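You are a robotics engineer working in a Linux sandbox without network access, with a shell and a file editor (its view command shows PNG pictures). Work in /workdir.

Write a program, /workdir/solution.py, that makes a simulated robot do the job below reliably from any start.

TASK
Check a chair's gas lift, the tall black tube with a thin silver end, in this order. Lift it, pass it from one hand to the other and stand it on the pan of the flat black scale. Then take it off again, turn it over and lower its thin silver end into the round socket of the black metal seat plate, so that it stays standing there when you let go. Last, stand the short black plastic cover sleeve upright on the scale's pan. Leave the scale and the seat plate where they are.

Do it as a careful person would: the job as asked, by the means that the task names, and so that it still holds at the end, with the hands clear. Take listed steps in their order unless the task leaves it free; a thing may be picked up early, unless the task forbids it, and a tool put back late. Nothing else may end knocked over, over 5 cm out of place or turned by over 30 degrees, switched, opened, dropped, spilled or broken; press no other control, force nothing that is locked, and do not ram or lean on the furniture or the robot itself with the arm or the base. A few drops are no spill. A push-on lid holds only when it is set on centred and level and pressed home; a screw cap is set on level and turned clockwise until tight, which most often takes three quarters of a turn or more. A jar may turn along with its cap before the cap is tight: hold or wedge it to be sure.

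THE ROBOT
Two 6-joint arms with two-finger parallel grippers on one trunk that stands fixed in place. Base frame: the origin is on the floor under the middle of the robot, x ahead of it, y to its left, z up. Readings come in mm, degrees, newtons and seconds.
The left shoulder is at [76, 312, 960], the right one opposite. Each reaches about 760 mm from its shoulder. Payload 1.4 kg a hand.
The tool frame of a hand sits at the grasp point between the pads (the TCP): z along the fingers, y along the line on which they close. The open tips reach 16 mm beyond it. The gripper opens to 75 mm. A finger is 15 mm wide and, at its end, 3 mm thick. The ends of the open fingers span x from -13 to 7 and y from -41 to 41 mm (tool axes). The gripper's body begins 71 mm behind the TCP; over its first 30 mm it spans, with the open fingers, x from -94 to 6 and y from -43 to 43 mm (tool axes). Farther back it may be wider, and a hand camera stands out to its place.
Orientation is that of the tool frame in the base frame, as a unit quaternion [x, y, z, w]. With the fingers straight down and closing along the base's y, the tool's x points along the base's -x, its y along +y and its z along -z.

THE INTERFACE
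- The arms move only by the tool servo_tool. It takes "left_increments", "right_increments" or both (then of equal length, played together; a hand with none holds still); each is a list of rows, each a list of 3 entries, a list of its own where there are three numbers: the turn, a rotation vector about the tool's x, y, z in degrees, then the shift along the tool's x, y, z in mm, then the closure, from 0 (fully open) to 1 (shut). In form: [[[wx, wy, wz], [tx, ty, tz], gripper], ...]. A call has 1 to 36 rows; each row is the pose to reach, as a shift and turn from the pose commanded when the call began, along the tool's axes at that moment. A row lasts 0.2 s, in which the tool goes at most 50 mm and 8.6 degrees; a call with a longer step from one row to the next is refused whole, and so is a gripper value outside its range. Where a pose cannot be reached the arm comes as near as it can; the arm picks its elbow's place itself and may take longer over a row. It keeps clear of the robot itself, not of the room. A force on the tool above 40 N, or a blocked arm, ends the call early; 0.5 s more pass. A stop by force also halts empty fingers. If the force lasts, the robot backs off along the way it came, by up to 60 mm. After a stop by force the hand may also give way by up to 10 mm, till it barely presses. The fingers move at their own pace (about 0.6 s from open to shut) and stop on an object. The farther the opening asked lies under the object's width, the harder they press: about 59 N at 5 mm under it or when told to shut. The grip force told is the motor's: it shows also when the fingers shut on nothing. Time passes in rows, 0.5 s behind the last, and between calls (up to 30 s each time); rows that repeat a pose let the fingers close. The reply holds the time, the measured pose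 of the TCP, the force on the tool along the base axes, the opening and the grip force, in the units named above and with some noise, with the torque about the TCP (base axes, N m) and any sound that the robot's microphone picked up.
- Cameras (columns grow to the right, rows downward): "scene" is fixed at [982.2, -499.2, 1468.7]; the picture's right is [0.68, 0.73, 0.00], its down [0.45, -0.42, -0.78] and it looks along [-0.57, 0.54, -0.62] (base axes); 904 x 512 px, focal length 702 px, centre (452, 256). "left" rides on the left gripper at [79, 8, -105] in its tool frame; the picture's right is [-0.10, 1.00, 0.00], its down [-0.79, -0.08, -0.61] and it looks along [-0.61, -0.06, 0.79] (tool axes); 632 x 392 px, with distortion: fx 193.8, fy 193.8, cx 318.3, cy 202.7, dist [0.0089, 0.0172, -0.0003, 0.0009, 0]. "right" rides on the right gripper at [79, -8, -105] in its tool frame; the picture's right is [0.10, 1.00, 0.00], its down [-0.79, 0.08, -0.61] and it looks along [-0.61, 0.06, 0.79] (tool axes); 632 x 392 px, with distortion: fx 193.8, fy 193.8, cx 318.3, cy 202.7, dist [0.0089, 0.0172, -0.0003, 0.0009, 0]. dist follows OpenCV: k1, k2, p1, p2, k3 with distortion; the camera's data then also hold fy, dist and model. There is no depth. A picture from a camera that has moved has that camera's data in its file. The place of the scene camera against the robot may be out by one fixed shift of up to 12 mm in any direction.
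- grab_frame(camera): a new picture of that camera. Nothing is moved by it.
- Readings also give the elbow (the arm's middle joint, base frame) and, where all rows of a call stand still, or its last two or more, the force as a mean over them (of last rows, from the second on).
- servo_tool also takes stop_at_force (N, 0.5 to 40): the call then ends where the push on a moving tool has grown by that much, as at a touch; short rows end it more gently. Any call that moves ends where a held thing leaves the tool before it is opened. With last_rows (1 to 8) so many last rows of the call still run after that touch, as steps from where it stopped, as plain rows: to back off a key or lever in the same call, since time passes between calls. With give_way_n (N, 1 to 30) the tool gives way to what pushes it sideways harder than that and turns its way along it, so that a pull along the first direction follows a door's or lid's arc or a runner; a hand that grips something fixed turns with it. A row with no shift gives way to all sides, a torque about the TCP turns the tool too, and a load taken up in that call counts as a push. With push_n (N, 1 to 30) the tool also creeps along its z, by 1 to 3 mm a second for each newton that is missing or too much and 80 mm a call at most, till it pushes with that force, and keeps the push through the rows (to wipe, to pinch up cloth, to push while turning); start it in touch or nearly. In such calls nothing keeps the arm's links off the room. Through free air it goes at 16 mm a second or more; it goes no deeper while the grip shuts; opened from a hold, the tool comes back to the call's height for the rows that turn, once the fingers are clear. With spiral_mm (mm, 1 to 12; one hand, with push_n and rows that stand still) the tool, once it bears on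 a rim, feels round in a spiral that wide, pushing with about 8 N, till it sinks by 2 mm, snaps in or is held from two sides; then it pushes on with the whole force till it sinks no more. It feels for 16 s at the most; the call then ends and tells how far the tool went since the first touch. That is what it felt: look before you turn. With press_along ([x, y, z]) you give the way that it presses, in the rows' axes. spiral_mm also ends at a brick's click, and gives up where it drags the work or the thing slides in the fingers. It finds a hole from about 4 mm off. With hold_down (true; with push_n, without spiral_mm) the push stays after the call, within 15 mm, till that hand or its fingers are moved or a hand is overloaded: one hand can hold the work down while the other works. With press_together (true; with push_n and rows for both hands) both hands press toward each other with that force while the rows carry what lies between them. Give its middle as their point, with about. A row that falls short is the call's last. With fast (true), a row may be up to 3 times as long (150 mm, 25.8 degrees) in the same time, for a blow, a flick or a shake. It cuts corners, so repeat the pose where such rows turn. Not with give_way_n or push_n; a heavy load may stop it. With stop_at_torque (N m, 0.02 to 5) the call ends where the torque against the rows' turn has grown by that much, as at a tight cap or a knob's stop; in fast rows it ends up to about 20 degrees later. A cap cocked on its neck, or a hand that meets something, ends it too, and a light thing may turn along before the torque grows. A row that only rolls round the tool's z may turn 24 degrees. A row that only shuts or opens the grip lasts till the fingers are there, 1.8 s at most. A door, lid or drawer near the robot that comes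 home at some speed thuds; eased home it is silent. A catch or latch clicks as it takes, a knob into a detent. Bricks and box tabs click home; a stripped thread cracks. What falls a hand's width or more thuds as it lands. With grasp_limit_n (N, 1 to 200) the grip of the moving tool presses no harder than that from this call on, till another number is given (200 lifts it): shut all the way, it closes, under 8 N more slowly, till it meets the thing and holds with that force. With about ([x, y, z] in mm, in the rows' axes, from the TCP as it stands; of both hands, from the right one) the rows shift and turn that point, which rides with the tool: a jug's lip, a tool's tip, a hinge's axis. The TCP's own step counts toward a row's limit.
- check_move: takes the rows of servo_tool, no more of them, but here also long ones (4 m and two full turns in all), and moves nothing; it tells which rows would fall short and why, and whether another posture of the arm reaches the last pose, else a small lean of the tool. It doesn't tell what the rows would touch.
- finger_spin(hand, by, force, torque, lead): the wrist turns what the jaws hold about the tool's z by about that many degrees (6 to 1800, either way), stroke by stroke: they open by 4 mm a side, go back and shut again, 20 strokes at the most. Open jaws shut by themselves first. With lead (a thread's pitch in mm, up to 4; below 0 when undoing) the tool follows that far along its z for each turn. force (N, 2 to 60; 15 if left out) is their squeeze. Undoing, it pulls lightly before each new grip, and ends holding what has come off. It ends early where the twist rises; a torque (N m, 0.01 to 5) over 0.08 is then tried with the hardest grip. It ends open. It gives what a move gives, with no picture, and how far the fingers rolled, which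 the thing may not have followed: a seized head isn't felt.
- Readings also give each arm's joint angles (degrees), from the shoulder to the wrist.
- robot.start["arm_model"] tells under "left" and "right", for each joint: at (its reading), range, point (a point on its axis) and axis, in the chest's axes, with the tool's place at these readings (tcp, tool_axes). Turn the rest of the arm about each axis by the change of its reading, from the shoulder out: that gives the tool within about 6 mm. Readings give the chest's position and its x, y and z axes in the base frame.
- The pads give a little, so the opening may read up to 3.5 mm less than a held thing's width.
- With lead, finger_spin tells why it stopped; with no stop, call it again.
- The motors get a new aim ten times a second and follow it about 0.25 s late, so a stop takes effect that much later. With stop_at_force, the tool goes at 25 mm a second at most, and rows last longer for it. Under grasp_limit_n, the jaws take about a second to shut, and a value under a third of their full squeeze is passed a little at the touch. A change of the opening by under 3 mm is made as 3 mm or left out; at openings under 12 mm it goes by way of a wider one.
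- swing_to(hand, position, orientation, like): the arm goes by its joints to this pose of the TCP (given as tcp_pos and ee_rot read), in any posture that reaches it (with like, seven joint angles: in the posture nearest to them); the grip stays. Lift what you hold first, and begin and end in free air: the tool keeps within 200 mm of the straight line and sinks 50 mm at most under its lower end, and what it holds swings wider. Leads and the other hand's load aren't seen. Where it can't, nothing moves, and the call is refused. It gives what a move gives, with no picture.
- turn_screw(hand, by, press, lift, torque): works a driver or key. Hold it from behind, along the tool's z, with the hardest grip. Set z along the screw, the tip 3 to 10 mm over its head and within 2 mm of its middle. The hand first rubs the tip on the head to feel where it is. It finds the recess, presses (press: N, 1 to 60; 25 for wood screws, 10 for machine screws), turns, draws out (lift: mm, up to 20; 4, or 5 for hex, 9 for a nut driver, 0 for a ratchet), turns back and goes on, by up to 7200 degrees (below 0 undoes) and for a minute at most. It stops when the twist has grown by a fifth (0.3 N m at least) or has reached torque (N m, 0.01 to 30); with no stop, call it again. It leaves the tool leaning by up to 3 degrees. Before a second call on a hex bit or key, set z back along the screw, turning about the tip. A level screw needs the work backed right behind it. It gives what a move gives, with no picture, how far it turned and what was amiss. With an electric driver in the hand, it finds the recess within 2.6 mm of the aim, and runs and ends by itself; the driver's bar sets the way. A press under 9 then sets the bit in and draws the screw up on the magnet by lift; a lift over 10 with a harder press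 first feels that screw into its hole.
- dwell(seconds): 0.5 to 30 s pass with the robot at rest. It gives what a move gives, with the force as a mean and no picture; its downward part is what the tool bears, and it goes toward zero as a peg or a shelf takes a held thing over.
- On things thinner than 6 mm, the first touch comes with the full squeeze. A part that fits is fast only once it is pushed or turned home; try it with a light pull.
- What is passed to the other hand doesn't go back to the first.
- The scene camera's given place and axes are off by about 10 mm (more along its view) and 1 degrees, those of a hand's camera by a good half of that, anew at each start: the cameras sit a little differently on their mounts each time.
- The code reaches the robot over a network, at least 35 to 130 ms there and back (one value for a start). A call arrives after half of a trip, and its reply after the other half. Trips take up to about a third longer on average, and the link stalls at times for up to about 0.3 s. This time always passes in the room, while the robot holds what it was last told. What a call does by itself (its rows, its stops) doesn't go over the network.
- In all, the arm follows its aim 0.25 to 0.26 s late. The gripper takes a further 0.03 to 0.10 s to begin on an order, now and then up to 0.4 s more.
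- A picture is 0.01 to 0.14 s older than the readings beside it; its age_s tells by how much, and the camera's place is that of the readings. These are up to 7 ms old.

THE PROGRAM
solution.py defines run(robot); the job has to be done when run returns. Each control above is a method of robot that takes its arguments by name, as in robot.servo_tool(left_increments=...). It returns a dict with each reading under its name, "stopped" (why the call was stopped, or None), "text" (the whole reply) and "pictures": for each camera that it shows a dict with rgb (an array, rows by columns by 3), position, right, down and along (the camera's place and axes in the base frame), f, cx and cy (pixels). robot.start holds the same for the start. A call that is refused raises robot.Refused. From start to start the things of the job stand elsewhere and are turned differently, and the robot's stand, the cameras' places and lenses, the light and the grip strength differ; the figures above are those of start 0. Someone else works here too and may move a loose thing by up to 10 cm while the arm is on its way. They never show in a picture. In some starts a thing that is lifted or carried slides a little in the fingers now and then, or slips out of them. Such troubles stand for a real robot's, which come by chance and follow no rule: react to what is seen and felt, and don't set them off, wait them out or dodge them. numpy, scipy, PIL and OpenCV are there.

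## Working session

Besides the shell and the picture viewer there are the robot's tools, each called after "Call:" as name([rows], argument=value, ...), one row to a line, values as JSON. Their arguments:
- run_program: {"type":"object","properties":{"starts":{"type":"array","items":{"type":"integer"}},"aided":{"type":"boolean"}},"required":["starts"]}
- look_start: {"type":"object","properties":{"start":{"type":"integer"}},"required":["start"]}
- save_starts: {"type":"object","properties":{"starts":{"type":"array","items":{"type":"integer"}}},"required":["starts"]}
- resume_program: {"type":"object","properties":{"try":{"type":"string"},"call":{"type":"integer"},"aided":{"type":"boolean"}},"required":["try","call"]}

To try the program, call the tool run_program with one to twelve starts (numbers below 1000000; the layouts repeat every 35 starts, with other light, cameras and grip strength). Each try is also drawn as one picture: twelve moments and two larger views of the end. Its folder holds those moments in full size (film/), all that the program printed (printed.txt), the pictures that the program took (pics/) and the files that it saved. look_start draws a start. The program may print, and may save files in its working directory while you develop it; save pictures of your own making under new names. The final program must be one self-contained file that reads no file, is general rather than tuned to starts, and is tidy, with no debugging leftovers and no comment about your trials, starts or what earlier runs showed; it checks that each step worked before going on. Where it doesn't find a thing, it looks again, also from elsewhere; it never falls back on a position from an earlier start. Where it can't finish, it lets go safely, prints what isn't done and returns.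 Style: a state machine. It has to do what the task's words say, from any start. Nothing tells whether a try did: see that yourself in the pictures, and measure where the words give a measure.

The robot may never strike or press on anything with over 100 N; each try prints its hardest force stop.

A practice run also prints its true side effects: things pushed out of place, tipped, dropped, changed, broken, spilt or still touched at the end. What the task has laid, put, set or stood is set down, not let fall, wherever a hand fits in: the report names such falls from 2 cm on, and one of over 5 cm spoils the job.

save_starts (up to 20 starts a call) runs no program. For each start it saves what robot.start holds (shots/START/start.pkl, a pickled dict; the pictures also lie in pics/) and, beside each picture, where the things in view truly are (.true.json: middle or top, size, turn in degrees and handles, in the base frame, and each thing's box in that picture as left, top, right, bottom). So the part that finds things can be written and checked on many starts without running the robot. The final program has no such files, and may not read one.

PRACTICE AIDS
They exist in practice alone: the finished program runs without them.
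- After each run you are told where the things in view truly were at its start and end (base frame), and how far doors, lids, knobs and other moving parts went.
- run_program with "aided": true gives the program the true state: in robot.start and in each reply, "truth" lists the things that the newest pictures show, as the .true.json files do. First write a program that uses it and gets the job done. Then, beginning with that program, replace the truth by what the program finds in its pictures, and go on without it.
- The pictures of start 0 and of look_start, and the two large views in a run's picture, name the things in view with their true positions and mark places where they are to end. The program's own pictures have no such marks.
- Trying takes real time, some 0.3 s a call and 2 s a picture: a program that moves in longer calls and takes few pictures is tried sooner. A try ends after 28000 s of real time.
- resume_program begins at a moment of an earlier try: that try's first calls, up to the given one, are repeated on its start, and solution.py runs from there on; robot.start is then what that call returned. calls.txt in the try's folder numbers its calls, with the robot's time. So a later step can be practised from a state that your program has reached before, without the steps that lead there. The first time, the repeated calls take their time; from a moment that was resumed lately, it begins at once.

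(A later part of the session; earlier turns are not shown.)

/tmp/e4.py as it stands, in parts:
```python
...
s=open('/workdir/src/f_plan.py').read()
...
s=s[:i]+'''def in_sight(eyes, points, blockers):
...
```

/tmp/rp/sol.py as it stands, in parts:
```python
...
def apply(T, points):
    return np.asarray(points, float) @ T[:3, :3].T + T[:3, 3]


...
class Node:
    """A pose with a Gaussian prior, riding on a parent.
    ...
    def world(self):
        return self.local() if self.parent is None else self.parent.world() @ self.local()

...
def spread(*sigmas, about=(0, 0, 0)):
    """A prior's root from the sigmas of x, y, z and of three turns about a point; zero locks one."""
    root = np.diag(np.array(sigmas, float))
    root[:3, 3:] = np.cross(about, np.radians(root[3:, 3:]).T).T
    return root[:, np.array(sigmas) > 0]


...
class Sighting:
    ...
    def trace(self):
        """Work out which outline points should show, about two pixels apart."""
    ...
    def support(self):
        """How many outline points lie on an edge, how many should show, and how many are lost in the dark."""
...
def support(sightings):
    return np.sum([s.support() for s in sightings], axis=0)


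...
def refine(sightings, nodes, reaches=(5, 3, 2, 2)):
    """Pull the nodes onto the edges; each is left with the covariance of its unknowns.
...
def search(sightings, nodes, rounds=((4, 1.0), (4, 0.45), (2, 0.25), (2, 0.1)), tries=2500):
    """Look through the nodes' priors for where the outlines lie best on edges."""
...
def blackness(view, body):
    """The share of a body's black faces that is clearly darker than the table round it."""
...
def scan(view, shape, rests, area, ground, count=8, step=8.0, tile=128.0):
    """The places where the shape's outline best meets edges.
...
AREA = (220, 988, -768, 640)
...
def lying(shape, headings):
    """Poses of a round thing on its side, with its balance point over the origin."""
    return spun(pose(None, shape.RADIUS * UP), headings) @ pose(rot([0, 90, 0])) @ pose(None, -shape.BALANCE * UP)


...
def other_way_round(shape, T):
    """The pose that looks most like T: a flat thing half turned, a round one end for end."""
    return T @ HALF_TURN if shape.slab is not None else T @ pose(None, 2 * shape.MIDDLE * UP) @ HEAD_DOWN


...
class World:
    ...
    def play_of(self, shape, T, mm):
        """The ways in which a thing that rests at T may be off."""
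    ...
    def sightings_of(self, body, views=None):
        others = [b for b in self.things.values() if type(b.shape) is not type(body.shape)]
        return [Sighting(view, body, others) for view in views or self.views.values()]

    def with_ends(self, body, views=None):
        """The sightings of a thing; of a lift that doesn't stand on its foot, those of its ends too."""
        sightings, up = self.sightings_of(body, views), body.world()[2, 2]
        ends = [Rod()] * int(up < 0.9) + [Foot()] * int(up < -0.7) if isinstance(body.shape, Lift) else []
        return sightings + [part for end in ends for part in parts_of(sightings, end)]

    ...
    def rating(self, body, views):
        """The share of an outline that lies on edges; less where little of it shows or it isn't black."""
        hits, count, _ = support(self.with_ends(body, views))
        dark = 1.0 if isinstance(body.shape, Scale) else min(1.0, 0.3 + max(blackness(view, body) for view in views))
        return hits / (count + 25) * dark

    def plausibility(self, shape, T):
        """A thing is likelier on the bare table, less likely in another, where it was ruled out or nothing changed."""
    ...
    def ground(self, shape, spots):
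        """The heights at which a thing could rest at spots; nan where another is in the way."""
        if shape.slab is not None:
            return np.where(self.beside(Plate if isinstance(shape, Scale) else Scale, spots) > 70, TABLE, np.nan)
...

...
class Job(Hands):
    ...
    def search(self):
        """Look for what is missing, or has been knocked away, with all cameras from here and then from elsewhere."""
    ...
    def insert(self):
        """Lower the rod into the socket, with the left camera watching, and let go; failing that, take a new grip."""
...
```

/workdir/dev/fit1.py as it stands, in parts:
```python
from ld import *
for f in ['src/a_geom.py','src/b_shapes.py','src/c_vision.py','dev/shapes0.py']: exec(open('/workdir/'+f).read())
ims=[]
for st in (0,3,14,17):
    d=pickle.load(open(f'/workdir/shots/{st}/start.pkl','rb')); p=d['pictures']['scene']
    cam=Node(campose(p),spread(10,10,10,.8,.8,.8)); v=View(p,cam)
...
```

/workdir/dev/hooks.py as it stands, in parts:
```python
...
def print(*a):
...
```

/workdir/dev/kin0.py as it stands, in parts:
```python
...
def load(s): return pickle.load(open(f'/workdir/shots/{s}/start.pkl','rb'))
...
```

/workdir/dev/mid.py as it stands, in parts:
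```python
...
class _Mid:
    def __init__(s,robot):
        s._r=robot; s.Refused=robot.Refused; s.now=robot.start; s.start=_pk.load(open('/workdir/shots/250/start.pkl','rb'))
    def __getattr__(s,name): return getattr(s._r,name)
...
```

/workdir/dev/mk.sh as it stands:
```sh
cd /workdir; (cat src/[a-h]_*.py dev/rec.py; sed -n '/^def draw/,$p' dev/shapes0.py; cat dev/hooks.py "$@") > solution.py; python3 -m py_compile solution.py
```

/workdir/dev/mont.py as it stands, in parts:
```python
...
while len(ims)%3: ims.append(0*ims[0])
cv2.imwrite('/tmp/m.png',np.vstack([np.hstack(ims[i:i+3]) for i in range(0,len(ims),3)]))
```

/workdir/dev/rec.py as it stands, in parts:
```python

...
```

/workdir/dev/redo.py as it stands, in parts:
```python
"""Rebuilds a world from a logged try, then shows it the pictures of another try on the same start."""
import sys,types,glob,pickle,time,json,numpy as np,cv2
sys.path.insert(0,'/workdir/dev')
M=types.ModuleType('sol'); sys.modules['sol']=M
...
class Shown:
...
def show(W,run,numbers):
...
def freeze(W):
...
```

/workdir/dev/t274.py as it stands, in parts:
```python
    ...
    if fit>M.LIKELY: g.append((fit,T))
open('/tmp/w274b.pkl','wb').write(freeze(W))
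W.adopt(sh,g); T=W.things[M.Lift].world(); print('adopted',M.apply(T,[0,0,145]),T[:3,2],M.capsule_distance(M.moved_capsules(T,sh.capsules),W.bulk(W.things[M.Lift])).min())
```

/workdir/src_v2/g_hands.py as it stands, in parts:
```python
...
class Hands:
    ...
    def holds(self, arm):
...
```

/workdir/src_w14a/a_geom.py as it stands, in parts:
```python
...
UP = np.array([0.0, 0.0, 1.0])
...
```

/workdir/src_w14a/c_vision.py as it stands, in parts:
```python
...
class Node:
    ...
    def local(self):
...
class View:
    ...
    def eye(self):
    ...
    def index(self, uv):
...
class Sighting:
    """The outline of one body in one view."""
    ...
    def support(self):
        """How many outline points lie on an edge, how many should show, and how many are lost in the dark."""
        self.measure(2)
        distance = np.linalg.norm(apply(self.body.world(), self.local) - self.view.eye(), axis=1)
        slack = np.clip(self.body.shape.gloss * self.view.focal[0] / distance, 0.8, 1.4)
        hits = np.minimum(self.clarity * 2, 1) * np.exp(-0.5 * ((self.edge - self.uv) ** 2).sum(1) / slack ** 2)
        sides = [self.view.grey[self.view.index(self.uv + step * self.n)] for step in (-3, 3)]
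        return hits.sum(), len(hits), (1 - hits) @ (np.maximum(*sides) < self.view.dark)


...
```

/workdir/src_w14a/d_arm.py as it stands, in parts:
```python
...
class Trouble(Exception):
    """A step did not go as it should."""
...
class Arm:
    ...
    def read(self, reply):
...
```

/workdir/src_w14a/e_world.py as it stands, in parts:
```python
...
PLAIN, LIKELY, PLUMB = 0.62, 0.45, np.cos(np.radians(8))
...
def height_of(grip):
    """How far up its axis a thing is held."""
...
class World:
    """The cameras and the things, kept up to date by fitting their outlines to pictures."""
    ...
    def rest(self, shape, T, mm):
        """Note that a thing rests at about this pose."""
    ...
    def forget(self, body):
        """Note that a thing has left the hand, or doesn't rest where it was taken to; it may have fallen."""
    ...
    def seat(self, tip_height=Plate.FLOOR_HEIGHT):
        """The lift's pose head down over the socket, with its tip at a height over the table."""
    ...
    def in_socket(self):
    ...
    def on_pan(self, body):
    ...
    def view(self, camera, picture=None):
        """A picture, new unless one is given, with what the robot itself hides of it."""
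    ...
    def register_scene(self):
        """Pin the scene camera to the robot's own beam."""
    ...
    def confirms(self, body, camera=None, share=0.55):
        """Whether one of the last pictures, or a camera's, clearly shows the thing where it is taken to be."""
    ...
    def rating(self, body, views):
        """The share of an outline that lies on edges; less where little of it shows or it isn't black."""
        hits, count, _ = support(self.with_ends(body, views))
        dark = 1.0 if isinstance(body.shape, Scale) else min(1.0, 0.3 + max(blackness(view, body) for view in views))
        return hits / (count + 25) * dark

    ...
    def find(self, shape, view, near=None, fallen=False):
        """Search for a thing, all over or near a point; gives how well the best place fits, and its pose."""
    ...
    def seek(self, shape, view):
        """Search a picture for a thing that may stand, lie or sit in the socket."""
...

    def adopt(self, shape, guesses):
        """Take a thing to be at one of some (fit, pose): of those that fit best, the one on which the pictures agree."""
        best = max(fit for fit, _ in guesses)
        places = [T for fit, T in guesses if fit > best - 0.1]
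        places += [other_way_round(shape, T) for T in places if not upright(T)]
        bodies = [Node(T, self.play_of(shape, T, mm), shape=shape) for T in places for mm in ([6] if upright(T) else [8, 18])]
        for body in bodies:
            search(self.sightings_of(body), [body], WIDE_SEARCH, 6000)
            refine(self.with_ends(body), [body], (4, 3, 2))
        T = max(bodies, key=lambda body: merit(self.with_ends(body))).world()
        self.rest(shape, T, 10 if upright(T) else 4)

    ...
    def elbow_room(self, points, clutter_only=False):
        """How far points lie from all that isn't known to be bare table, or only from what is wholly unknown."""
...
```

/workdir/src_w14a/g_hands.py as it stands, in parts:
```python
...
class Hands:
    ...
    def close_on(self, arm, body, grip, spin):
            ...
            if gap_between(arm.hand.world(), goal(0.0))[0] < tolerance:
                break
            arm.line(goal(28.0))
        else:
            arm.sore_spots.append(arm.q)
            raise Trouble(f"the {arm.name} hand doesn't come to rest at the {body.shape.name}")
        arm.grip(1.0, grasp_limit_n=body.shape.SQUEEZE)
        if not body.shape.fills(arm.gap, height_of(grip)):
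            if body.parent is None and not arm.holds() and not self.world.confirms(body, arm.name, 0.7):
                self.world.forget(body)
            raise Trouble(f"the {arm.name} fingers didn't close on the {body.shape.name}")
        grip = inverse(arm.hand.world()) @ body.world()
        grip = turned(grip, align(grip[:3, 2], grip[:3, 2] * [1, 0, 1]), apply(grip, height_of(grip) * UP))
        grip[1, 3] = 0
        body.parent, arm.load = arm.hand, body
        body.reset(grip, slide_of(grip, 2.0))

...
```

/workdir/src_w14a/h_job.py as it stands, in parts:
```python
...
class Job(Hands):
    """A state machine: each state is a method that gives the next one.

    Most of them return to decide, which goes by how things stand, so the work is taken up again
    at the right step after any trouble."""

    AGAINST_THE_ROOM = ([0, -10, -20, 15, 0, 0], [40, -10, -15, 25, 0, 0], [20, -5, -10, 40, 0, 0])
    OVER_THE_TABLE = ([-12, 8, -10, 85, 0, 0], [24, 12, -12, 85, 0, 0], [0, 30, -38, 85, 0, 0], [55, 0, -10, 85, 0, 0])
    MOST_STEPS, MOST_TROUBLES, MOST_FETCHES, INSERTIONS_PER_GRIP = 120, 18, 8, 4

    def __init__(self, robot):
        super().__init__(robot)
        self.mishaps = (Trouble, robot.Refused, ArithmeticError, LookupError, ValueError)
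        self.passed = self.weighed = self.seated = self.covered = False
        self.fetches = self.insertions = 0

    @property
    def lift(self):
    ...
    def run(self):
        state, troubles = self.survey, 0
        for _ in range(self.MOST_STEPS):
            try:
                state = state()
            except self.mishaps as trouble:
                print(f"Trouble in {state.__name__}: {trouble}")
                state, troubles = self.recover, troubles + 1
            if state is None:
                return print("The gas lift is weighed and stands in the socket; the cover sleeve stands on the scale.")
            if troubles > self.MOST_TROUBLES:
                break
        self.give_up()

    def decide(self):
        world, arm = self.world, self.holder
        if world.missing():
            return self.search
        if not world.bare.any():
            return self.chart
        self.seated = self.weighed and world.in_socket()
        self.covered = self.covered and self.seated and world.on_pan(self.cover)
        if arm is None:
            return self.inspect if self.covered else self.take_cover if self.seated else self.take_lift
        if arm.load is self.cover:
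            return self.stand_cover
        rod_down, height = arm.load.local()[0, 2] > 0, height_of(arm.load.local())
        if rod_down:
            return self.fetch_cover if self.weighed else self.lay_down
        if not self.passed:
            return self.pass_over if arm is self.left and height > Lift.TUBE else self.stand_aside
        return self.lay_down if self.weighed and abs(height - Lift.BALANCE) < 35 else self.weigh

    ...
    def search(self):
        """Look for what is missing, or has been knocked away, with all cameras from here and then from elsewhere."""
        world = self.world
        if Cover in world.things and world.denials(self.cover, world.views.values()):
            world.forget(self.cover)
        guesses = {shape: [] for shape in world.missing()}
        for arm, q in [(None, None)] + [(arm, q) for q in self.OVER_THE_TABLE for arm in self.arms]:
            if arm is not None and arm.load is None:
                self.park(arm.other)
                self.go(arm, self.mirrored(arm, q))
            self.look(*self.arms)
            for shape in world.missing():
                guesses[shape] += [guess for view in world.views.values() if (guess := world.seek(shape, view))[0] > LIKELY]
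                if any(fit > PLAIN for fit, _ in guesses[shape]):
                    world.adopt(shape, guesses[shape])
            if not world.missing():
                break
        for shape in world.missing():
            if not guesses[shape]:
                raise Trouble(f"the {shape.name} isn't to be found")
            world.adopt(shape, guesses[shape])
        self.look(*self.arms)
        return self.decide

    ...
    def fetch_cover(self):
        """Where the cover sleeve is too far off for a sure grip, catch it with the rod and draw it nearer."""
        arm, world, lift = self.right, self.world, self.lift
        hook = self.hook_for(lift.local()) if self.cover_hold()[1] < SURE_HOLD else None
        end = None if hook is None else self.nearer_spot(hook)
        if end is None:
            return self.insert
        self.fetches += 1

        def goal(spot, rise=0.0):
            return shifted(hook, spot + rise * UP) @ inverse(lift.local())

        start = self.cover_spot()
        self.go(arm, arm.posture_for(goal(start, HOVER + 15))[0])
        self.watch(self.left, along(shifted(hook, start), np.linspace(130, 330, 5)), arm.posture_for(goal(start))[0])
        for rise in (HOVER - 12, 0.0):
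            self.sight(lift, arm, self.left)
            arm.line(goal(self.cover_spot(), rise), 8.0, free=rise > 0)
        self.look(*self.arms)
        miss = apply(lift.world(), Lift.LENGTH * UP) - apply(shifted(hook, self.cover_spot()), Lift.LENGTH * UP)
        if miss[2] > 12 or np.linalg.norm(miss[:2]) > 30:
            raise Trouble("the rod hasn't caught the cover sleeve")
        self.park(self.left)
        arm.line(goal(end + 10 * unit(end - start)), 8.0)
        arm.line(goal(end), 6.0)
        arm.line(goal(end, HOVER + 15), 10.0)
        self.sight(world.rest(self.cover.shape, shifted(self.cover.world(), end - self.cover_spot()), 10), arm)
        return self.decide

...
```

```bash
cd /workdir && cat > dev/t274b.py <<'E'
import sys; sys.path.insert(0,'/workdir/dev')
from redo import *
from sol import *
W=pickle.load(open('/tmp/w274b.pkl','rb')); sh=next(iter(W.ruled_out)); v=W.views['right']
rests=lying(sh,np.arange(0,180,8))
found=scan(v,sh,rests,AREA,lambda s:W.ground(sh,s),count=14)
im=cv2.resize(v.rgb,None,fx=2,fy=2)[...,::-1].copy()
for k,T in enumerate(found):
    for start in (T,other_way_round(sh,T)):
        body=Node(start,np.c_[W.play_of(sh,start,9),spread(0,0,3,0,0,0)],shape=sh); s=W.sightings_of(body,[v]); search(s,[body],tries=800); refine(s,[body],(6,4,2))
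        P=body.world(); print(k,apply(P,[0,0,145]),P[:3,2],'rating',round(W.rating(body,[v]),2),'pl',round(W.plausibility(sh,P),2),support(W.with_ends(body,[v])),'black',blackness(v,body))
    s[0].trace()
    if len(s[0].uv):
        for p in s[0].uv: cv2.circle(im,tuple((2*p+.5).astype(int)),1,(0,255,255) if k<8 else (255,0,255),-1)
        cv2.putText(im,str(k),tuple((2*s[0].uv[0]).astype(int)),0,.6,(0,0,255),2)
cv2.imwrite('/tmp/m.png',im)
E
python3 dev/t274b.py
```

```text
0 [ 446.3 -506.9  741.2] [0.6 0.8 0. ] rating 0.46 pl 0.15 [110.1 215.   58.1] black 1.0
0 [ 388.  -582.7  741.2] [-0.6 -0.8 -0. ] rating 0.41 pl 0.15 [ 79.1 168.   47.9] black 1.0
1 [ 486.4 -459.5  740.4] [0.6 0.8 0. ] rating 0.33 pl 0.15 [ 68.6 181.   63.5] black 0.9
1 [ 432.6 -525.3  740.2] [-0.6 -0.8 -0. ] rating 0.32 pl 0.14 [ 78.5 223.   85.1] black 0.775
2 [ 446.5 -506.7  741.7] [0.6 0.8 0. ] rating 0.45 pl 0.15 [108.9 215.   61.4] black 1.0
2 [ 401.2 -565.7  738.9] [-0.6 -0.8 -0. ] rating 0.37 pl 0.15 [ 77.5 184.   55.6] black 1.0
3 [ 776.6 -692.2  739.6] [-0.9  0.4  0. ] rating 0.25 pl -0.07 [ 48.9 168.   44.9] black 0.9444444444444444
3 [ 870.3 -731.1  739.9] [ 0.9 -0.4 -0. ] rating 0.31 pl -0.05 [ 44.5 118.   49.3] black 0.9428571428571428
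4 [ 839.2 -717.4  740.3] [-0.9  0.5  0. ] rating 0.32 pl -0.01 [ 46.9 123.   40.7] black 1.0
4 [ 936.1 -772.4  742.7] [ 0.9 -0.5 -0. ] rating 0.51 pl 0.0 [47.1 67.  12.8] black 1.0
5 [ 381.1 -313.3  755.7] [-0.4  0.9 -0.1] rating 0.39 pl 0.0 [ 58.2 126.   26.7] black 1.0
5 [ 422.4 -396.3  760.8] [ 0.4 -0.9  0. ] rating 0.29 pl 0.0 [ 64.5 194.   59.9] black 1.0
6 [ 512.6 -436.1  739.5] [0.7 0.7 0. ] rating 0.25 pl 0.14 [ 47.4 163.   46.1] black 0.7
6 [ 435.3 -521.6  739.6] [-0.6 -0.8 -0. ] rating 0.31 pl 0.14 [ 75.4 222.   89.7] black 0.775
7 [ 857.3 -728.2  740.3] [-0.9  0.5  0. ] rating 0.33 pl -0.01 [ 44.1 110.   42.7] black 1.0
7 [ 940.9 -776.7  740.1] [ 0.9 -0.5 -0. ] rating 0.51 pl 0.0 [48.9 71.  16.3] black 1.0
8 [ 273.2 -264.1  738.7] [-0.  1.  0.] rating 0.41 pl -0.19 [49.8 97.   2. ] black 1.0
8 [ 274.8 -352.8  738.5] [ 0. -1. -0.] rating 0.21 pl -0.16 [ 41.5 162.    1.9] black 0.6666666666666666
9 [ 274.5 -299.   738.5] [-0.  1.  0.] rating 0.31 pl -0.2 [ 46.3 123.    2.9] black 0.90625
9 [ 274.8 -390.8  738.5] [ 0. -1. -0.] rating 0.24 pl -0.19 [ 49. 178.   2.] black 0.875
10 [ 748.4 -552.7  739.9] [0. 1. 0.] rating 0.2 pl 0.04 [ 42.4 142.   13.9] black 0.48717948717948717
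10 [ 747.5 -653.   740. ] [ 0. -1. -0.] rating 0.14 pl 0.04 [ 39.9 192.   23.7] black 0.45
11 [ 541.6 -366.6  730. ] [0.9 0.4 0. ] rating 0.36 pl 0.0 [ 52.5 120.   34.5] black 0.9583333333333334
11 [ 452.6 -410.6  731. ] [-0.9 -0.4  0. ] rating 0.19 pl 0.0 [ 37.  173.   33.8] black 0.9583333333333334
12 [ 519.6 -364.7  741.5] [0.6 0.8 0. ] rating 0.31 pl 0.02 [ 43.7 116.   34.4] black 0.7692307692307693
12 [ 458.6 -437.2  743.5] [-0.6 -0.8  0. ] rating 0.35 pl 0.02 [ 64.6 162.   32.8] black 0.7692307692307693
13 [ 491.8 -403.   740.7] [0.3 1.  0. ] rating 0.19 pl 0.09 [ 32.3 148.   59.5] black 0.8157894736842105
13 [ 463.7 -514.3  729.8] [-0.5 -0.8  0.1] rating 0.24 pl 0.14 [ 56.3 207.   56.2] black 0.775
```

View /tmp/m.png

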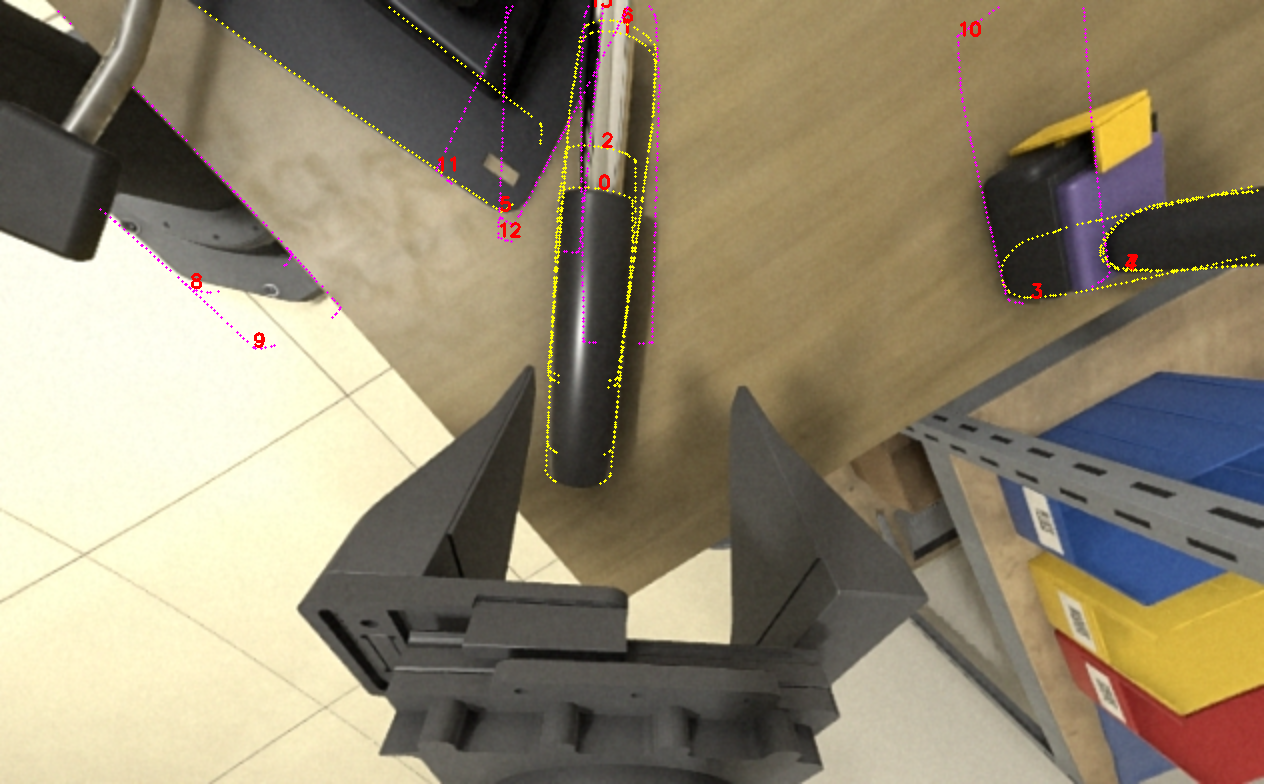

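```bash
cd /workdir && cat > dev/t285.py <<'E'
import sys; sys.path.insert(0,'/workdir/dev')
from redo import *
W=pickle.load(open('/tmp/w_050_start285.pkl','rb'))
lift=W.things[M.Lift]; W.forget(lift); cov=W.things[M.Cover]; W.forget(cov)
for a in W.arms.values(): a.load=None
fs=sorted(glob.glob('/workdir/runs/049_start285/pics/*.png')); ns=[(int(f.split('/')[-1][:3]),f.split('_')[-1][:-4]) for f in fs]
groups=[(a[0],b[0],c[0]) for a,b,c in zip(ns,ns[1:],ns[2:]) if (a[1],b[1],c[1])==('scene','left','right') and 45<a[0]<520]
part=int(sys.argv[1]); groups=[g for g in groups if g[0]<100] if part==0 else [g for g in groups if g[0]>380]
print(groups)
snaps=[]
for k,g in enumerate(groups):
    show(W,'049_start285',g)
    if M.Lift not in W.things and part==0:
        fit,T=W.seek(lift.shape,W.views['scene']); print('lift',fit,M.apply(T,[0,0,145])); W.adopt(lift.shape,[(fit,T)])
    if M.Lift not in W.things and part==1: W.rest(lift.shape,W.seat(),1)
    o=[]
    for n,v in W.views.items():
        fit,T=W.seek(cov.shape,v); p=M.apply(T,[0,0,31]); o.append(f"{n[0]} {fit:.2f} {p.round()} up{T[2,2]:.0f} room{W.elbow_room(p,True):.0f}")
    print(g[0],' | '.join(o),flush=True); snaps.append(freeze(W))
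pickle.dump(snaps,open(f'/tmp/w285_{part}.pkl','wb'))
E
(python3 dev/t285.py 0 > /tmp/o0.txt 2>&1 & python3 dev/t285.py 1 > /tmp/o1.txt 2>&1; wait); cat /tmp/o0.txt /tmp/o1.txt; ls /tmp/set
```

```text
[(46, 47, 48), (49, 50, 51), (54, 55, 56), (61, 62, 63), (67, 68, 69), (73, 74, 75), (79, 80, 81), (85, 86, 87), (91, 92, 93), (97, 98, 99)]
lift 0.7011659827587836 [645.4  66.  739.8]
46 s 0.37 [558.  95. 748.] up0 room89 | l 0.31 [ 848. -776.  748.] up-0 room-5 | r 0.37 [ 874. -724.  746.] up1 room5
49 s 0.36 [547. 101. 748.] up-0 room93 | l 0.32 [ 837. -786.  748.] up0 room-5 | r 0.38 [ 874. -724.  746.] up1 room5
54 s 0.26 [564. 108. 748.] up0 room81 | l 0.38 [ 747. -771.  748.] up0 room5 | r 0.38 [ 869. -721.  746.] up1 room9
61 s 0.34 [547. 103. 748.] up-0 room93 | l 0.23 [237. 388. 748.] up0 room-5 | r 0.33 [ 860. -745.  746.] up1 room-5
67 s 0.39 [366. -91. 767.] up-0 room67 | l 0.32 [379.  73. 768.] up-0 room65 | r 0.43 [ 873. -723.  746.] up1 room9
73 s 0.43 [508. 230. 746.] up1 room27 | l 0.22 [238. 387. 748.] up0 room-5 | r 0.38 [ 714. -649.  748.] up0 room25
79 s 0.32 [547. 103. 748.] up-0 room93 | l 0.31 [ 742. -607.  748.] up0 room5 | r 0.43 [ 870. -723.  746.] up1 room9
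85 s 0.15 [644. 280. 746.] up1 room27 | l 0.22 [238. 388. 748.] up0 room-5 | r 0.30 [ 847. -742.  746.] up1 room-5
91 s 0.33 [547. 103. 748.] up-0 room93 | l 0.08 [241. 624. 748.] up0 room-5 | r 0.43 [ 869. -722.  746.] up1 room9
97 s 0.33 [547. 103. 748.] up-0 room93 | l 0.20 [238. 388. 748.] up0 room-5 | r 0.38 [ 856. -727.  746.] up1 room-5
[(435, 436, 437), (440, 441, 442), (444, 445, 446), (450, 451, 452), (470, 471, 472), (473, 474, 475), (477, 478, 479), (482, 483, 484), (487, 488, 489), (492, 493, 494), (497, 498, 499), (502, 503, 504), (507, 508, 509), (512, 513, 514), (515, 516, 517)]
435 s 0.49 [529. 179. 748.] up0 room27 | l 0.22 [ 435. -767.  746.] up1 room5 | r 0.00 [ 0.  0. 31.] up1 room-5
440 s 0.55 [511. 147. 748.] up-0 room37 | l 0.23 [ 436. -771.  746.] up1 room5 | r 0.15 [955. 163. 748.] up0 room15
444 s 0.47 [443. 183. 746.] up1 room47 | l 0.47 [ 426. -693.  748.] up-0 room75 | r 0.17 [ 983. -414.  746.] up1 room-5
450 s 0.48 [515. 116. 748.] up-0 room79 | l 0.38 [ 623. -403.  748.] up-0 room195 | r 0.21 [660. 272. 748.] up0 room27
470 s 0.47 [380. -23. 767.] up-0 room75 | l 0.44 [ 728. -573.  748.] up0 room39 | r 0.41 [ 870. -723.  746.] up1 room9
473 s 0.48 [380. -24. 767.] up-0 room75 | l 0.45 [ 732. -596.  748.] up0 room17 | r 0.43 [ 870. -724.  746.] up1 room5
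477 s 0.20 [ 325. -106.  746.] up1 room31 | l 0.45 [ 553. -458.  748.] up-0 room225 | r 0.43 [ 872. -724.  746.] up1 room5
482 s 0.50 [515. 120. 748.] up-0 room69 | l 0.25 [232. 392. 748.] up0 room-5 | r 0.32 [ 861. -745.  746.] up1 room-5
487 s 0.49 [515. 120. 748.] up-0 room69 | l 0.33 [378.  73. 768.] up-0 room65 | r 0.44 [ 878. -728.  746.] up1 room15
492 s 0.46 [507. 224. 746.] up1 room17 | l 0.20 [235. 405. 748.] up-0 room-5 | r 0.32 [ 725. -645.  748.] up0 room5
497 s 0.19 [513. 126. 746.] up1 room67 | l 0.30 [497.  55. 766.] up0 room135 | r 0.42 [ 869. -724.  746.] up1 room5
502 s 0.28 [ 507. -102.  748.] up0 room209 | l 0.22 [830. 621. 748.] up-0 room-5 | r 0.36 [ 717. -631.  748.] up0 room15
507 s 0.48 [516. 120. 748.] up-0 room69 | l 0.24 [234. 424. 748.] up-0 room-5 | r 0.39 [ 602. -187.  748.] up-0 room303
512 s 0.49 [516. 120. 748.] up-0 room69 | l 0.20 [233. 390. 748.] up0 room-5 | r 0.40 [ 718. -628.  748.] up-0 room15
515 s 0.49 [515. 120. 748.] up-0 room69 | l 0.21 [233. 403. 748.] up-0 room-5 | r 0.39 [ 717. -629.  748.] up-0 room15
026_start41_125.pkl
030_start72_120.pkl
033_start80_89.pkl
033_start86_92.pkl
033_start90_88.pkl
036_start217_121.pkl
039_start242_142.pkl
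039_start242_169.pkl
```

```bash
cd /workdir && (python3 dev/evset2.py 0 > /tmp/e0_old.txt 2>&1 & python3 dev/evset2.py 1 > /tmp/e1_old.txt 2>&1; wait); cat /tmp/e0_old.txt /tmp/e1_old.txt
python3 - <<'E'
import re
def sub(f,a,b):
    s=open(f).read(); assert s.count(a)==1,(f,a,s.count(a)); open(f,'w').write(s.replace(a,b))
sub('src/c_vision.py','''        hits = np.minimum(self.clarity * 2, 1) * np.exp(-0.5 * ((self.edge - self.uv) ** 2).sum(1) / slack ** 2)
        sides = [self.view.grey[self.view.index(self.uv + step * self.n)] for step in (-3, 3)]
        return hits.sum(), len(hits), (1 - hits) @ (np.maximum(*sides) < self.view.dark)
''','''        self.hits = np.minimum(self.clarity * 2, 1) * np.exp(-0.5 * ((self.edge - self.uv) ** 2).sum(1) / slack ** 2)
        sides = [self.view.grey[self.view.index(self.uv + step * self.n)] for step in (-3, 3)]
        return self.hits.sum(), len(self.hits), (1 - self.hits) @ (np.maximum(*sides) < self.view.dark)

    def borrowed(self):
        """How many of the points that support found on an edge lie on the outline of one of the other things."""
        shared = np.zeros(len(self.hits), bool)
        for other in (Sighting(self.view, body) for body in self.others):
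            if other.trace():
                near = np.linalg.norm(self.edge[:, None] - other.uv, axis=-1) < 3
                shared |= (near & (self.n @ other.n.T > 0.95)).any(1)
        return self.hits @ shared
''')
sub('src/e_world.py','''        """The share of an outline that lies on edges; less where little of it shows or it isn't black."""
        hits, count, _ = support(self.with_ends(body, views))
''','''        """The share of an outline that lies on edges of its own; less where little of it shows or it isn't black."""
        sightings = self.with_ends(body, views)
        hits, count, _ = support(sightings)
        hits -= sum(s.borrowed() for s in sightings)
''')
sub('src/e_world.py','''    def adopt(self, shape, guesses):
''','''    def credible(self, shape, fit, T):
        """Whether a guess is worth a closer look; the sleeve is so small that a faint one may be part of the clutter."""
        in_clutter = self.before is not None and self.elbow_room(apply(T, shape.BALANCE * UP), clutter_only=True) < 20
        return fit > (PLAIN if in_clutter and isinstance(shape, Cover) else LIKELY)

    def adopt(self, shape, guesses):
''')
sub('src/g_hands.py','''            if body.parent is None and not arm.holds() and not self.world.confirms(body, arm.name, 0.7):
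''','''            if body.parent is None and not self.world.confirms(body, arm.name, 0.7):
''')
h='src/h_job.py'
sub(h,'''    MOST_STEPS, MOST_TROUBLES, MOST_FETCHES, INSERTIONS_PER_GRIP = 120, 18, 8, 4
''','''    MOST_STEPS, MOST_TROUBLES, MOST_VAIN_SEARCHES, MOST_FETCHES, INSERTIONS_PER_GRIP = 120, 18, 4, 8, 4
''')
sub(h,'''        self.fetches = self.insertions = 0
''','''        self.vain_searches = self.fetches = self.insertions = 0
''')
sub(h,'''            if troubles > self.MOST_TROUBLES:
''','''            if troubles > self.MOST_TROUBLES or self.vain_searches > self.MOST_VAIN_SEARCHES:
''')
sub(h,'''        world, arm = self.world, self.holder
        if world.missing():
            return self.search
        if not world.bare.any():
            return self.chart
        self.seated = self.weighed and world.in_socket()
        self.covered = self.covered and self.seated and world.on_pan(self.cover)
        if arm is None:
            return self.inspect if self.covered else self.take_cover if self.seated else self.take_lift
        if arm.load is self.cover:
            return self.stand_cover
        rod_down, height = arm.load.local()[0, 2] > 0, height_of(arm.load.local())
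        if rod_down:
            return self.fetch_cover if self.weighed else self.lay_down
''','''        """Choose the next step; a cover sleeve that was searched for in vain waits until the lift is seated."""
        world, arm = self.world, self.holder
        missing = {type(shape) for shape in world.missing()}
        if missing - {Cover}:
            return self.search
        self.seated = self.weighed and world.in_socket()
        self.covered = self.covered and self.seated and not missing and world.on_pan(self.cover)
        if missing and (self.seated or not self.vain_searches):
            return self.search
        if not world.bare.any():
            return self.chart
        if arm is None:
            return self.inspect if self.covered else self.take_cover if self.seated else self.take_lift
        if arm.load is not self.lift:
            return self.stand_cover
        rod_down, height = arm.load.local()[0, 2] > 0, height_of(arm.load.local())
        if rod_down:
            return self.lay_down if not self.weighed else self.insert if missing else self.fetch_cover
''')
sub(h,'''                guesses[shape] += [guess for view in world.views.values() if (guess := world.seek(shape, view))[0] > LIKELY]
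''','''                found = [world.seek(shape, view) for view in world.views.values()]
                guesses[shape] += [guess for guess in found if world.credible(shape, *guess)]
''')
sub(h,'''            if not guesses[shape]:
                raise Trouble''','''            if not guesses[shape]:
                self.vain_searches += 1
                raise Trouble''')
sub(h,'''        if miss[2] > 12 or np.linalg.norm(miss[:2]) > 30:
            raise Trouble''','''        if miss[2] > 12 or np.linalg.norm(miss[:2]) > 30:
            if not world.confirms(self.cover):
                world.forget(self.cover)
            raise Trouble''')
E
(python3 dev/evset2.py 0 > /tmp/e0.txt 2>&1 & python3 dev/evset2.py 1 > /tmp/e1.txt 2>&1; wait); echo NEW; cat /tmp/e0.txt /tmp/e1.txt; python3 dev/t274.py
```

```text
026_start41_125 [ 724 -586  740] 90 s75+ l48X r64~97 => err 1 tilt 90 11s
033_start80_89 [539 161 746] 97 s62+ l70+ => err 1 tilt 97 10s
033_start90_88 [ 773 -299  740] 90 s75+ => err 2 tilt 90 10s
039_start242_142 [ 527 -619  740] 90 s87+ r69+ => err 1 tilt 90 12s
030_start72_120 [ 525 -577  740] 90 r75+ => err 1 tilt 90 12s
033_start86_92 [ 779 -246  740] 90 s76+ l47X => err 1 tilt 90 10s
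036_start217_121 [ 328 -503  740] 90 s72+ r60X => err 0 tilt 90 12s
039_start242_169 [ 552 -635  740] 90 s85+ r80+ => err 1 tilt 90 12s
NEW
026_start41_125 [ 724 -586  740] 90 s75+ l48X r64~97 => err 1 tilt 90 13s
033_start80_89 [539 161 746] 97 s62+ l69+ => err 1 tilt 97 12s
033_start90_88 [ 773 -299  740] 90 s75+ => err 2 tilt 90 11s
039_start242_142 [ 527 -619  740] 90 s87+ r69+ => err 1 tilt 90 14s
030_start72_120 [ 525 -577  740] 90 r75+ => err 1 tilt 90 14s
033_start86_92 [ 779 -246  740] 90 s76+ l47X => err 1 tilt 90 12s
036_start217_121 [ 328 -503  740] 90 s72+ r56+ => err 0 tilt 90 14s
039_start242_169 [ 552 -635  740] 90 s85+ r80+ => err 1 tilt 90 14s
true about [ 400.5 -588.3  741.2] [-0.6 -0.8  0. ]
scene 0.36 [ 421.1 -384.5  748.7] [ 0.5 -0.9 -0.1] plaus 0.0 pen -2.9
left 0.29 [236.3 379.4 739.8] [-0. -1. -0.] plaus -0.12 pen 472.1
right 0.63 [ 448.8 -506.5  739.8] [0.6 0.8 0. ] plaus 0.15 pen 35.1
adopted [ 446.4 -507.5  739.8] [0.6 0.8 0. ] 34.45527371770132
```

```bash
cd /workdir && ls shots | tr '\n' ' '; cat > dev/t_survey.py <<'E'
import sys,os; sys.path.insert(0,'/workdir/dev')
from redo import *
sts=sorted(int(s) for s in os.listdir('/workdir/shots') if s.isdigit())[int(sys.argv[1])::2]
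B=M.Sighting.borrowed
for st in sts:
    d=pickle.load(open(f'/workdir/shots/{st}/start.pkl','rb'))
    r=Shown(d['pictures']); r.start=d; r.Refused=Exception
    J=M.Job(r); W=J.world; W.register_scene(); o=[]
    for sh in W.missing():
        M.Sighting.borrowed=lambda s:0; f0,T0=W.find(sh,W.views['scene'])
        M.Sighting.borrowed=B; f1,T1=W.find(sh,W.views['scene'])
        dd=np.linalg.norm(T0[:3,3]-T1[:3,3])
        if abs(f0-f1)>.015 or dd>2: o.append(f'{sh.name} {f0:.2f}->{f1:.2f} d{dd:.0f}')
        if f1>M.PLAIN: W.rest(sh,T1,6)
    if o: print(st,o,flush=True)
print('done',len(sts))
E
(python3 dev/t_survey.py 0 > /tmp/s0.txt 2>&1 & python3 dev/t_survey.py 1 > /tmp/s1.txt 2>&1; wait); cat /tmp/s0.txt /tmp/s1.txt
```

```text
0 1 10 100 101 102 103 104 105 106 107 108 109 11 110 111 112 113 114 115 116 117 118 12 13 14 15 16 17 18 19 2 20 21 22 23 233 234 24 25 250 26 27 28 29 3 30 31 32 33 34 4 5 58 6 7 8 9 done 29
done 29
```

```bash
cd /workdir && cat > dev/t285b.py <<'E'
import sys; sys.path.insert(0,'/workdir/dev')
from redo import *
snaps=pickle.load(open('/tmp/w285_0.pkl','rb'))
for s in snaps[int(sys.argv[1])::2]:
    W=pickle.loads(s); sh=next(x for x in W.ruled_out if x.name=='cover sleeve'); o=[]
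    for n,v in W.views.items():
        fit,T=W.seek(sh,v); p=M.apply(T,[0,0,31]); o.append(f"{n[0]} {fit:.2f} {p.round()} credible at .5: {W.credible(sh,.5,T)}")
    print(' | '.join(o),flush=True)
E
(python3 dev/t285b.py 0 > /tmp/o0.txt 2>&1 & python3 dev/t285b.py 1 > /tmp/o1.txt 2>&1; wait); cat /tmp/o0.txt /tmp/o1.txt; head -30 dev/drop.py
```

```text
s 0.19 [ 532. -134.  746.] credible at .5: True | l 0.31 [ 848. -776.  748.] credible at .5: False | r 0.37 [ 874. -724.  746.] credible at .5: False
s 0.20 [ 325. -106.  746.] credible at .5: True | l 0.38 [ 747. -771.  748.] credible at .5: False | r 0.38 [ 869. -721.  746.] credible at .5: False
s 0.39 [366. -91. 767.] credible at .5: True | l 0.32 [379.  73. 768.] credible at .5: True | r 0.43 [ 873. -723.  746.] credible at .5: False
s 0.25 [ 457. -142.  746.] credible at .5: True | l 0.31 [ 742. -607.  748.] credible at .5: False | r 0.43 [ 870. -723.  746.] credible at .5: False
s 0.19 [ 325. -106.  746.] credible at .5: True | l 0.08 [241. 624. 748.] credible at .5: False | r 0.43 [ 869. -722.  746.] credible at .5: False
s 0.19 [ 325. -106.  746.] credible at .5: True | l 0.32 [ 837. -786.  748.] credible at .5: False | r 0.38 [ 874. -724.  746.] credible at .5: False
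s 0.27 [344. 208. 748.] credible at .5: False | l 0.23 [237. 388. 748.] credible at .5: False | r 0.33 [ 860. -745.  746.] credible at .5: False
s 0.43 [508. 230. 746.] credible at .5: True | l 0.22 [238. 387. 748.] credible at .5: False | r 0.38 [ 714. -649.  748.] credible at .5: False
s 0.15 [644. 280. 746.] credible at .5: True | l 0.22 [238. 388. 748.] credible at .5: False | r 0.30 [ 847. -742.  746.] credible at .5: False
s 0.18 [ 531. -135.  746.] credible at .5: True | l 0.20 [238. 388. 748.] credible at .5: False | r 0.38 [ 856. -727.  746.] credible at .5: False

# ---- practice only: lets a load fall once, part way through a carry
class _Dropper:
    def __init__(s,robot):
        s._r=robot; s.start=robot.start; s.Refused=robot.Refused
        s.rng=np.random.default_rng(int(abs(robot.start['left_tcp_pos'][0]*10+robot.start['right_tcp_pos'][1]*1000+robot.start['right_tcp_pos'][2]*100000)))
        s.state=s.rng.choice(_WHEN); s.done=False
    def __getattr__(s,name): return getattr(s._r,name)
    def servo_tool(s,**k):
        keys=[x for x in k if x.endswith('increments')]; job=_job[0]
        if not s.done and job and _state[0]==s.state and len(keys)==1 and job.holder is not None and keys[0].startswith(job.holder.name) and len(k[keys[0]])>=14 and job.holder.bearing==1:
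            rows=k[keys[0]]; r=int(s.rng.integers(5,len(rows)-3)); s.done=True
            s._r.servo_tool(**{keys[0]:rows[:r]+[[rows[r-1][0],rows[r-1][1],0.0]]*2})
            out=dict(s._r.servo_tool(**{keys[0]:[[[0,0,0],[0,0,0],1.0]]*4})); out['stopped']=f'INJECTED row {r} of {len(rows)}'
            return out
        return s._r.servo_tool(**k)
_WHEN=['pass_over','weigh','lay_down','insert','pass_over','weigh','lay_down','insert','lay_down']
_run0=run
def run(robot): _run0(_Dropper(robot))
```

```bash
cd /workdir && cat > dev/hide.py <<'E'

# ---- practice only: the sleeve is hidden from the search, for a while or for good
_seek=World.seek; _pass=Job.pass_over; _hidden=[False]
def _for_good(job): return job.world.things[Scale].world()[1,3]>50
def _hide_pass(job):
    if not _hidden[0]:
        _hidden[0]=True; job.world.forget(job.cover); raise Trouble('INJECTED: sleeve hidden')
    return _pass(job)
_hide_pass.__name__='pass_over'; Job.pass_over=_hide_pass
def _hide_seek(W,shape,view):
    job=_job[0]
    if _hidden[0] and isinstance(shape,Cover) and (_for_good(job) or not job.seated): return 0.0,np.eye(4)
    return _seek(W,shape,view)
World.seek=_hide_seek
E
sh dev/mk.sh dev/hide.py
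```

```text
(no output)
```

Call:
run_program(starts=[276,283], aided=true)

```text
start 276: the program ran to its end; ended at 289 s after 234 calls; force stops 0; side effects: gas lift on the floor; gas lift was dropped, not set down; picture: runs/051_start276/film.png
truly, at the start (base frame, mm): gas lift middle [428.0, 143.0, 860.0], turned -81.0 degrees; parts scale pan top [458.0, -15.0, 733.0], turned -90.0 degrees; gas lift socket top [474.0, -318.0, 746.0], turned 74.0 degrees; gas lift cover middle [641.0, 33.0, 746.0], turned -25.0 degrees; tilt tension knob middle [381.0, -292.0, 764.0], turned to 0.0 degrees (shut 0.0, open 720.0); parts scale tare button middle [354.0, -70.0, 734.0], slid to -0.0 (shut 0.0, open 2.0); seat plate middle [431.0, -306.0, 746.0], turned 74.0 degrees; height lever middle [523.0, -144.0, 746.0], turned to -0.0 degrees (shut 0.0, open 6.0); parts scale middle [440.0, -15.0, 724.0], turned -90.0 degrees
truly, at the end (base frame, mm): gas lift middle [137.0, 593.0, 25.0], turned 25.0 degrees; parts scale pan top [458.0, -15.0, 733.0], turned -90.0 degrees; gas lift socket top [474.0, -318.0, 746.0], turned 74.0 degrees; gas lift cover middle [641.0, 33.0, 746.0], turned -25.0 degrees; tilt tension knob middle [381.0, -292.0, 764.0], turned to 0.0 degrees (shut 0.0, open 720.0); seat plate middle [431.0, -306.0, 746.0], turned 74.0 degrees
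truly, parts that move: tilt tension knob turns from 0 (shut) to 720 (open) degrees: 0 at the start, 0 to 0 on the way, 0 at the end; parts scale tare button slides from 0 (shut) to 2 (open) mm: -0 at the start, -0 to -0 on the way, -0 at the end; height lever turns from 0 (shut) to 6 (open) degrees: -0 at the start, -0 to -0 on the way, -0 at the end; inner sleeve of the cover slides from 0 (shut) to 46 (open) mm: -0 at the start, -0 to -0 on the way, -0 at the end; middle sleeve of the cover slides from 0 (shut) to 46 (open) mm: -0 at the start, -0 to -0 on the way, -0 at the end; driver bit turns from 0 (shut) to 360 (open) degrees: -0 at the start, -0 to -0 on the way, -0 at the end
eet
Trouble in pass_over: the hands find no place to meet
Trouble in pass_over: the hands find no place to meet
Trouble in pass_over: the hands find no place to meet
Trouble in pass_over: the hands find no place to meet
Trouble in pass_over: the hands find no place to meet
Trouble in pass_over: the hands find no place to meet
Trouble in pass_over: the hands find no place to meet
Trouble in pass_over: the hands find no place to meet
Trouble in pass_over: the hands find no place to meet
Not done: passing the gas lift from hand to hand; standing it on the scale; standing it in the socket; standin

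start 283: the program ran to its end; ended at 676 s after 377 calls; force stops 0; side effects: none; picture: runs/051_start283/film.png
truly, at the start (base frame, mm): gas lift middle [360.0, 245.0, 860.0], turned -178.0 degrees; parts scale pan top [414.0, 90.0, 733.0], turned -90.0 degrees; gas lift socket top [397.0, -220.0, 746.0], turned -32.0 degrees; gas lift cover middle [610.0, 151.0, 746.0], turned -88.0 degrees; parts scale tare button middle [310.0, 35.0, 734.0], slid to -0.0 (shut 0.0, open 2.0); tilt tension knob middle [449.0, -138.0, 764.0], turned to 0.0 degrees (shut 0.0, open 720.0); seat plate middle [421.0, -182.0, 746.0], turned -32.0 degrees; parts scale middle [396.0, 90.0, 724.0], turned -90.0 degrees
truly, at the end (base frame, mm): gas lift middle [397.0, -220.0, 892.0], turned -137.0 degrees; parts scale pan top [414.0, 90.0, 733.0], turned -90.0 degrees; gas lift socket top [397.0, -220.0, 746.0], turned -32.0 degrees; gas lift cover middle [610.0, 151.0, 746.0], turned -88.0 degrees
truly, parts that move: parts scale tare button slides from 0 (shut) to 2 (open) mm: -0 at the start, -0 to -0 on the way, -0 at the end; tilt tension knob turns from 0 (shut) to 720 (open) degrees: 0 at the start, 0 to 0 on the way, 0 at the end; height lever turns from 0 (shut) to 6 (open) degrees: -0 at the start, -0 to -0 on the way, -0 at the end; inner sleeve of the cover slides from 0 (shut) to 46 (open) mm: -0 at the start, -0 to -0 on the way, -0 at the end; middle sleeve of the cover slides from 0 (shut) to 46 (open) mm: -0 at the start, -0 to -0 on the way, -0 at the end; driver bit turns from 0 (shut) to 360 (open) degrees: -0 at the start, -0 to -0 on the way, -0 at the end; pack release turns from 0 (shut) to 12 (open) degrees: -0 at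 the start, -0 to -0 on the way, -0 at the end; direction slide slides from 0 (shut) to 12 (open) mm: 0 at the start, 0 to 0 on the way, 0 at the end
Trouble in pass_over: INJECTED: sleeve hidden
Trouble in search: the cover sleeve isn't to be found
Trouble in search: the cover sleeve isn't to be found
Trouble in search: the cover sleeve isn't to be found
Trouble in search: the cover sleeve isn't to be found
Trouble in search: the cover sleeve isn't to be found
Not done: standing the cover sleeve on the scale
```

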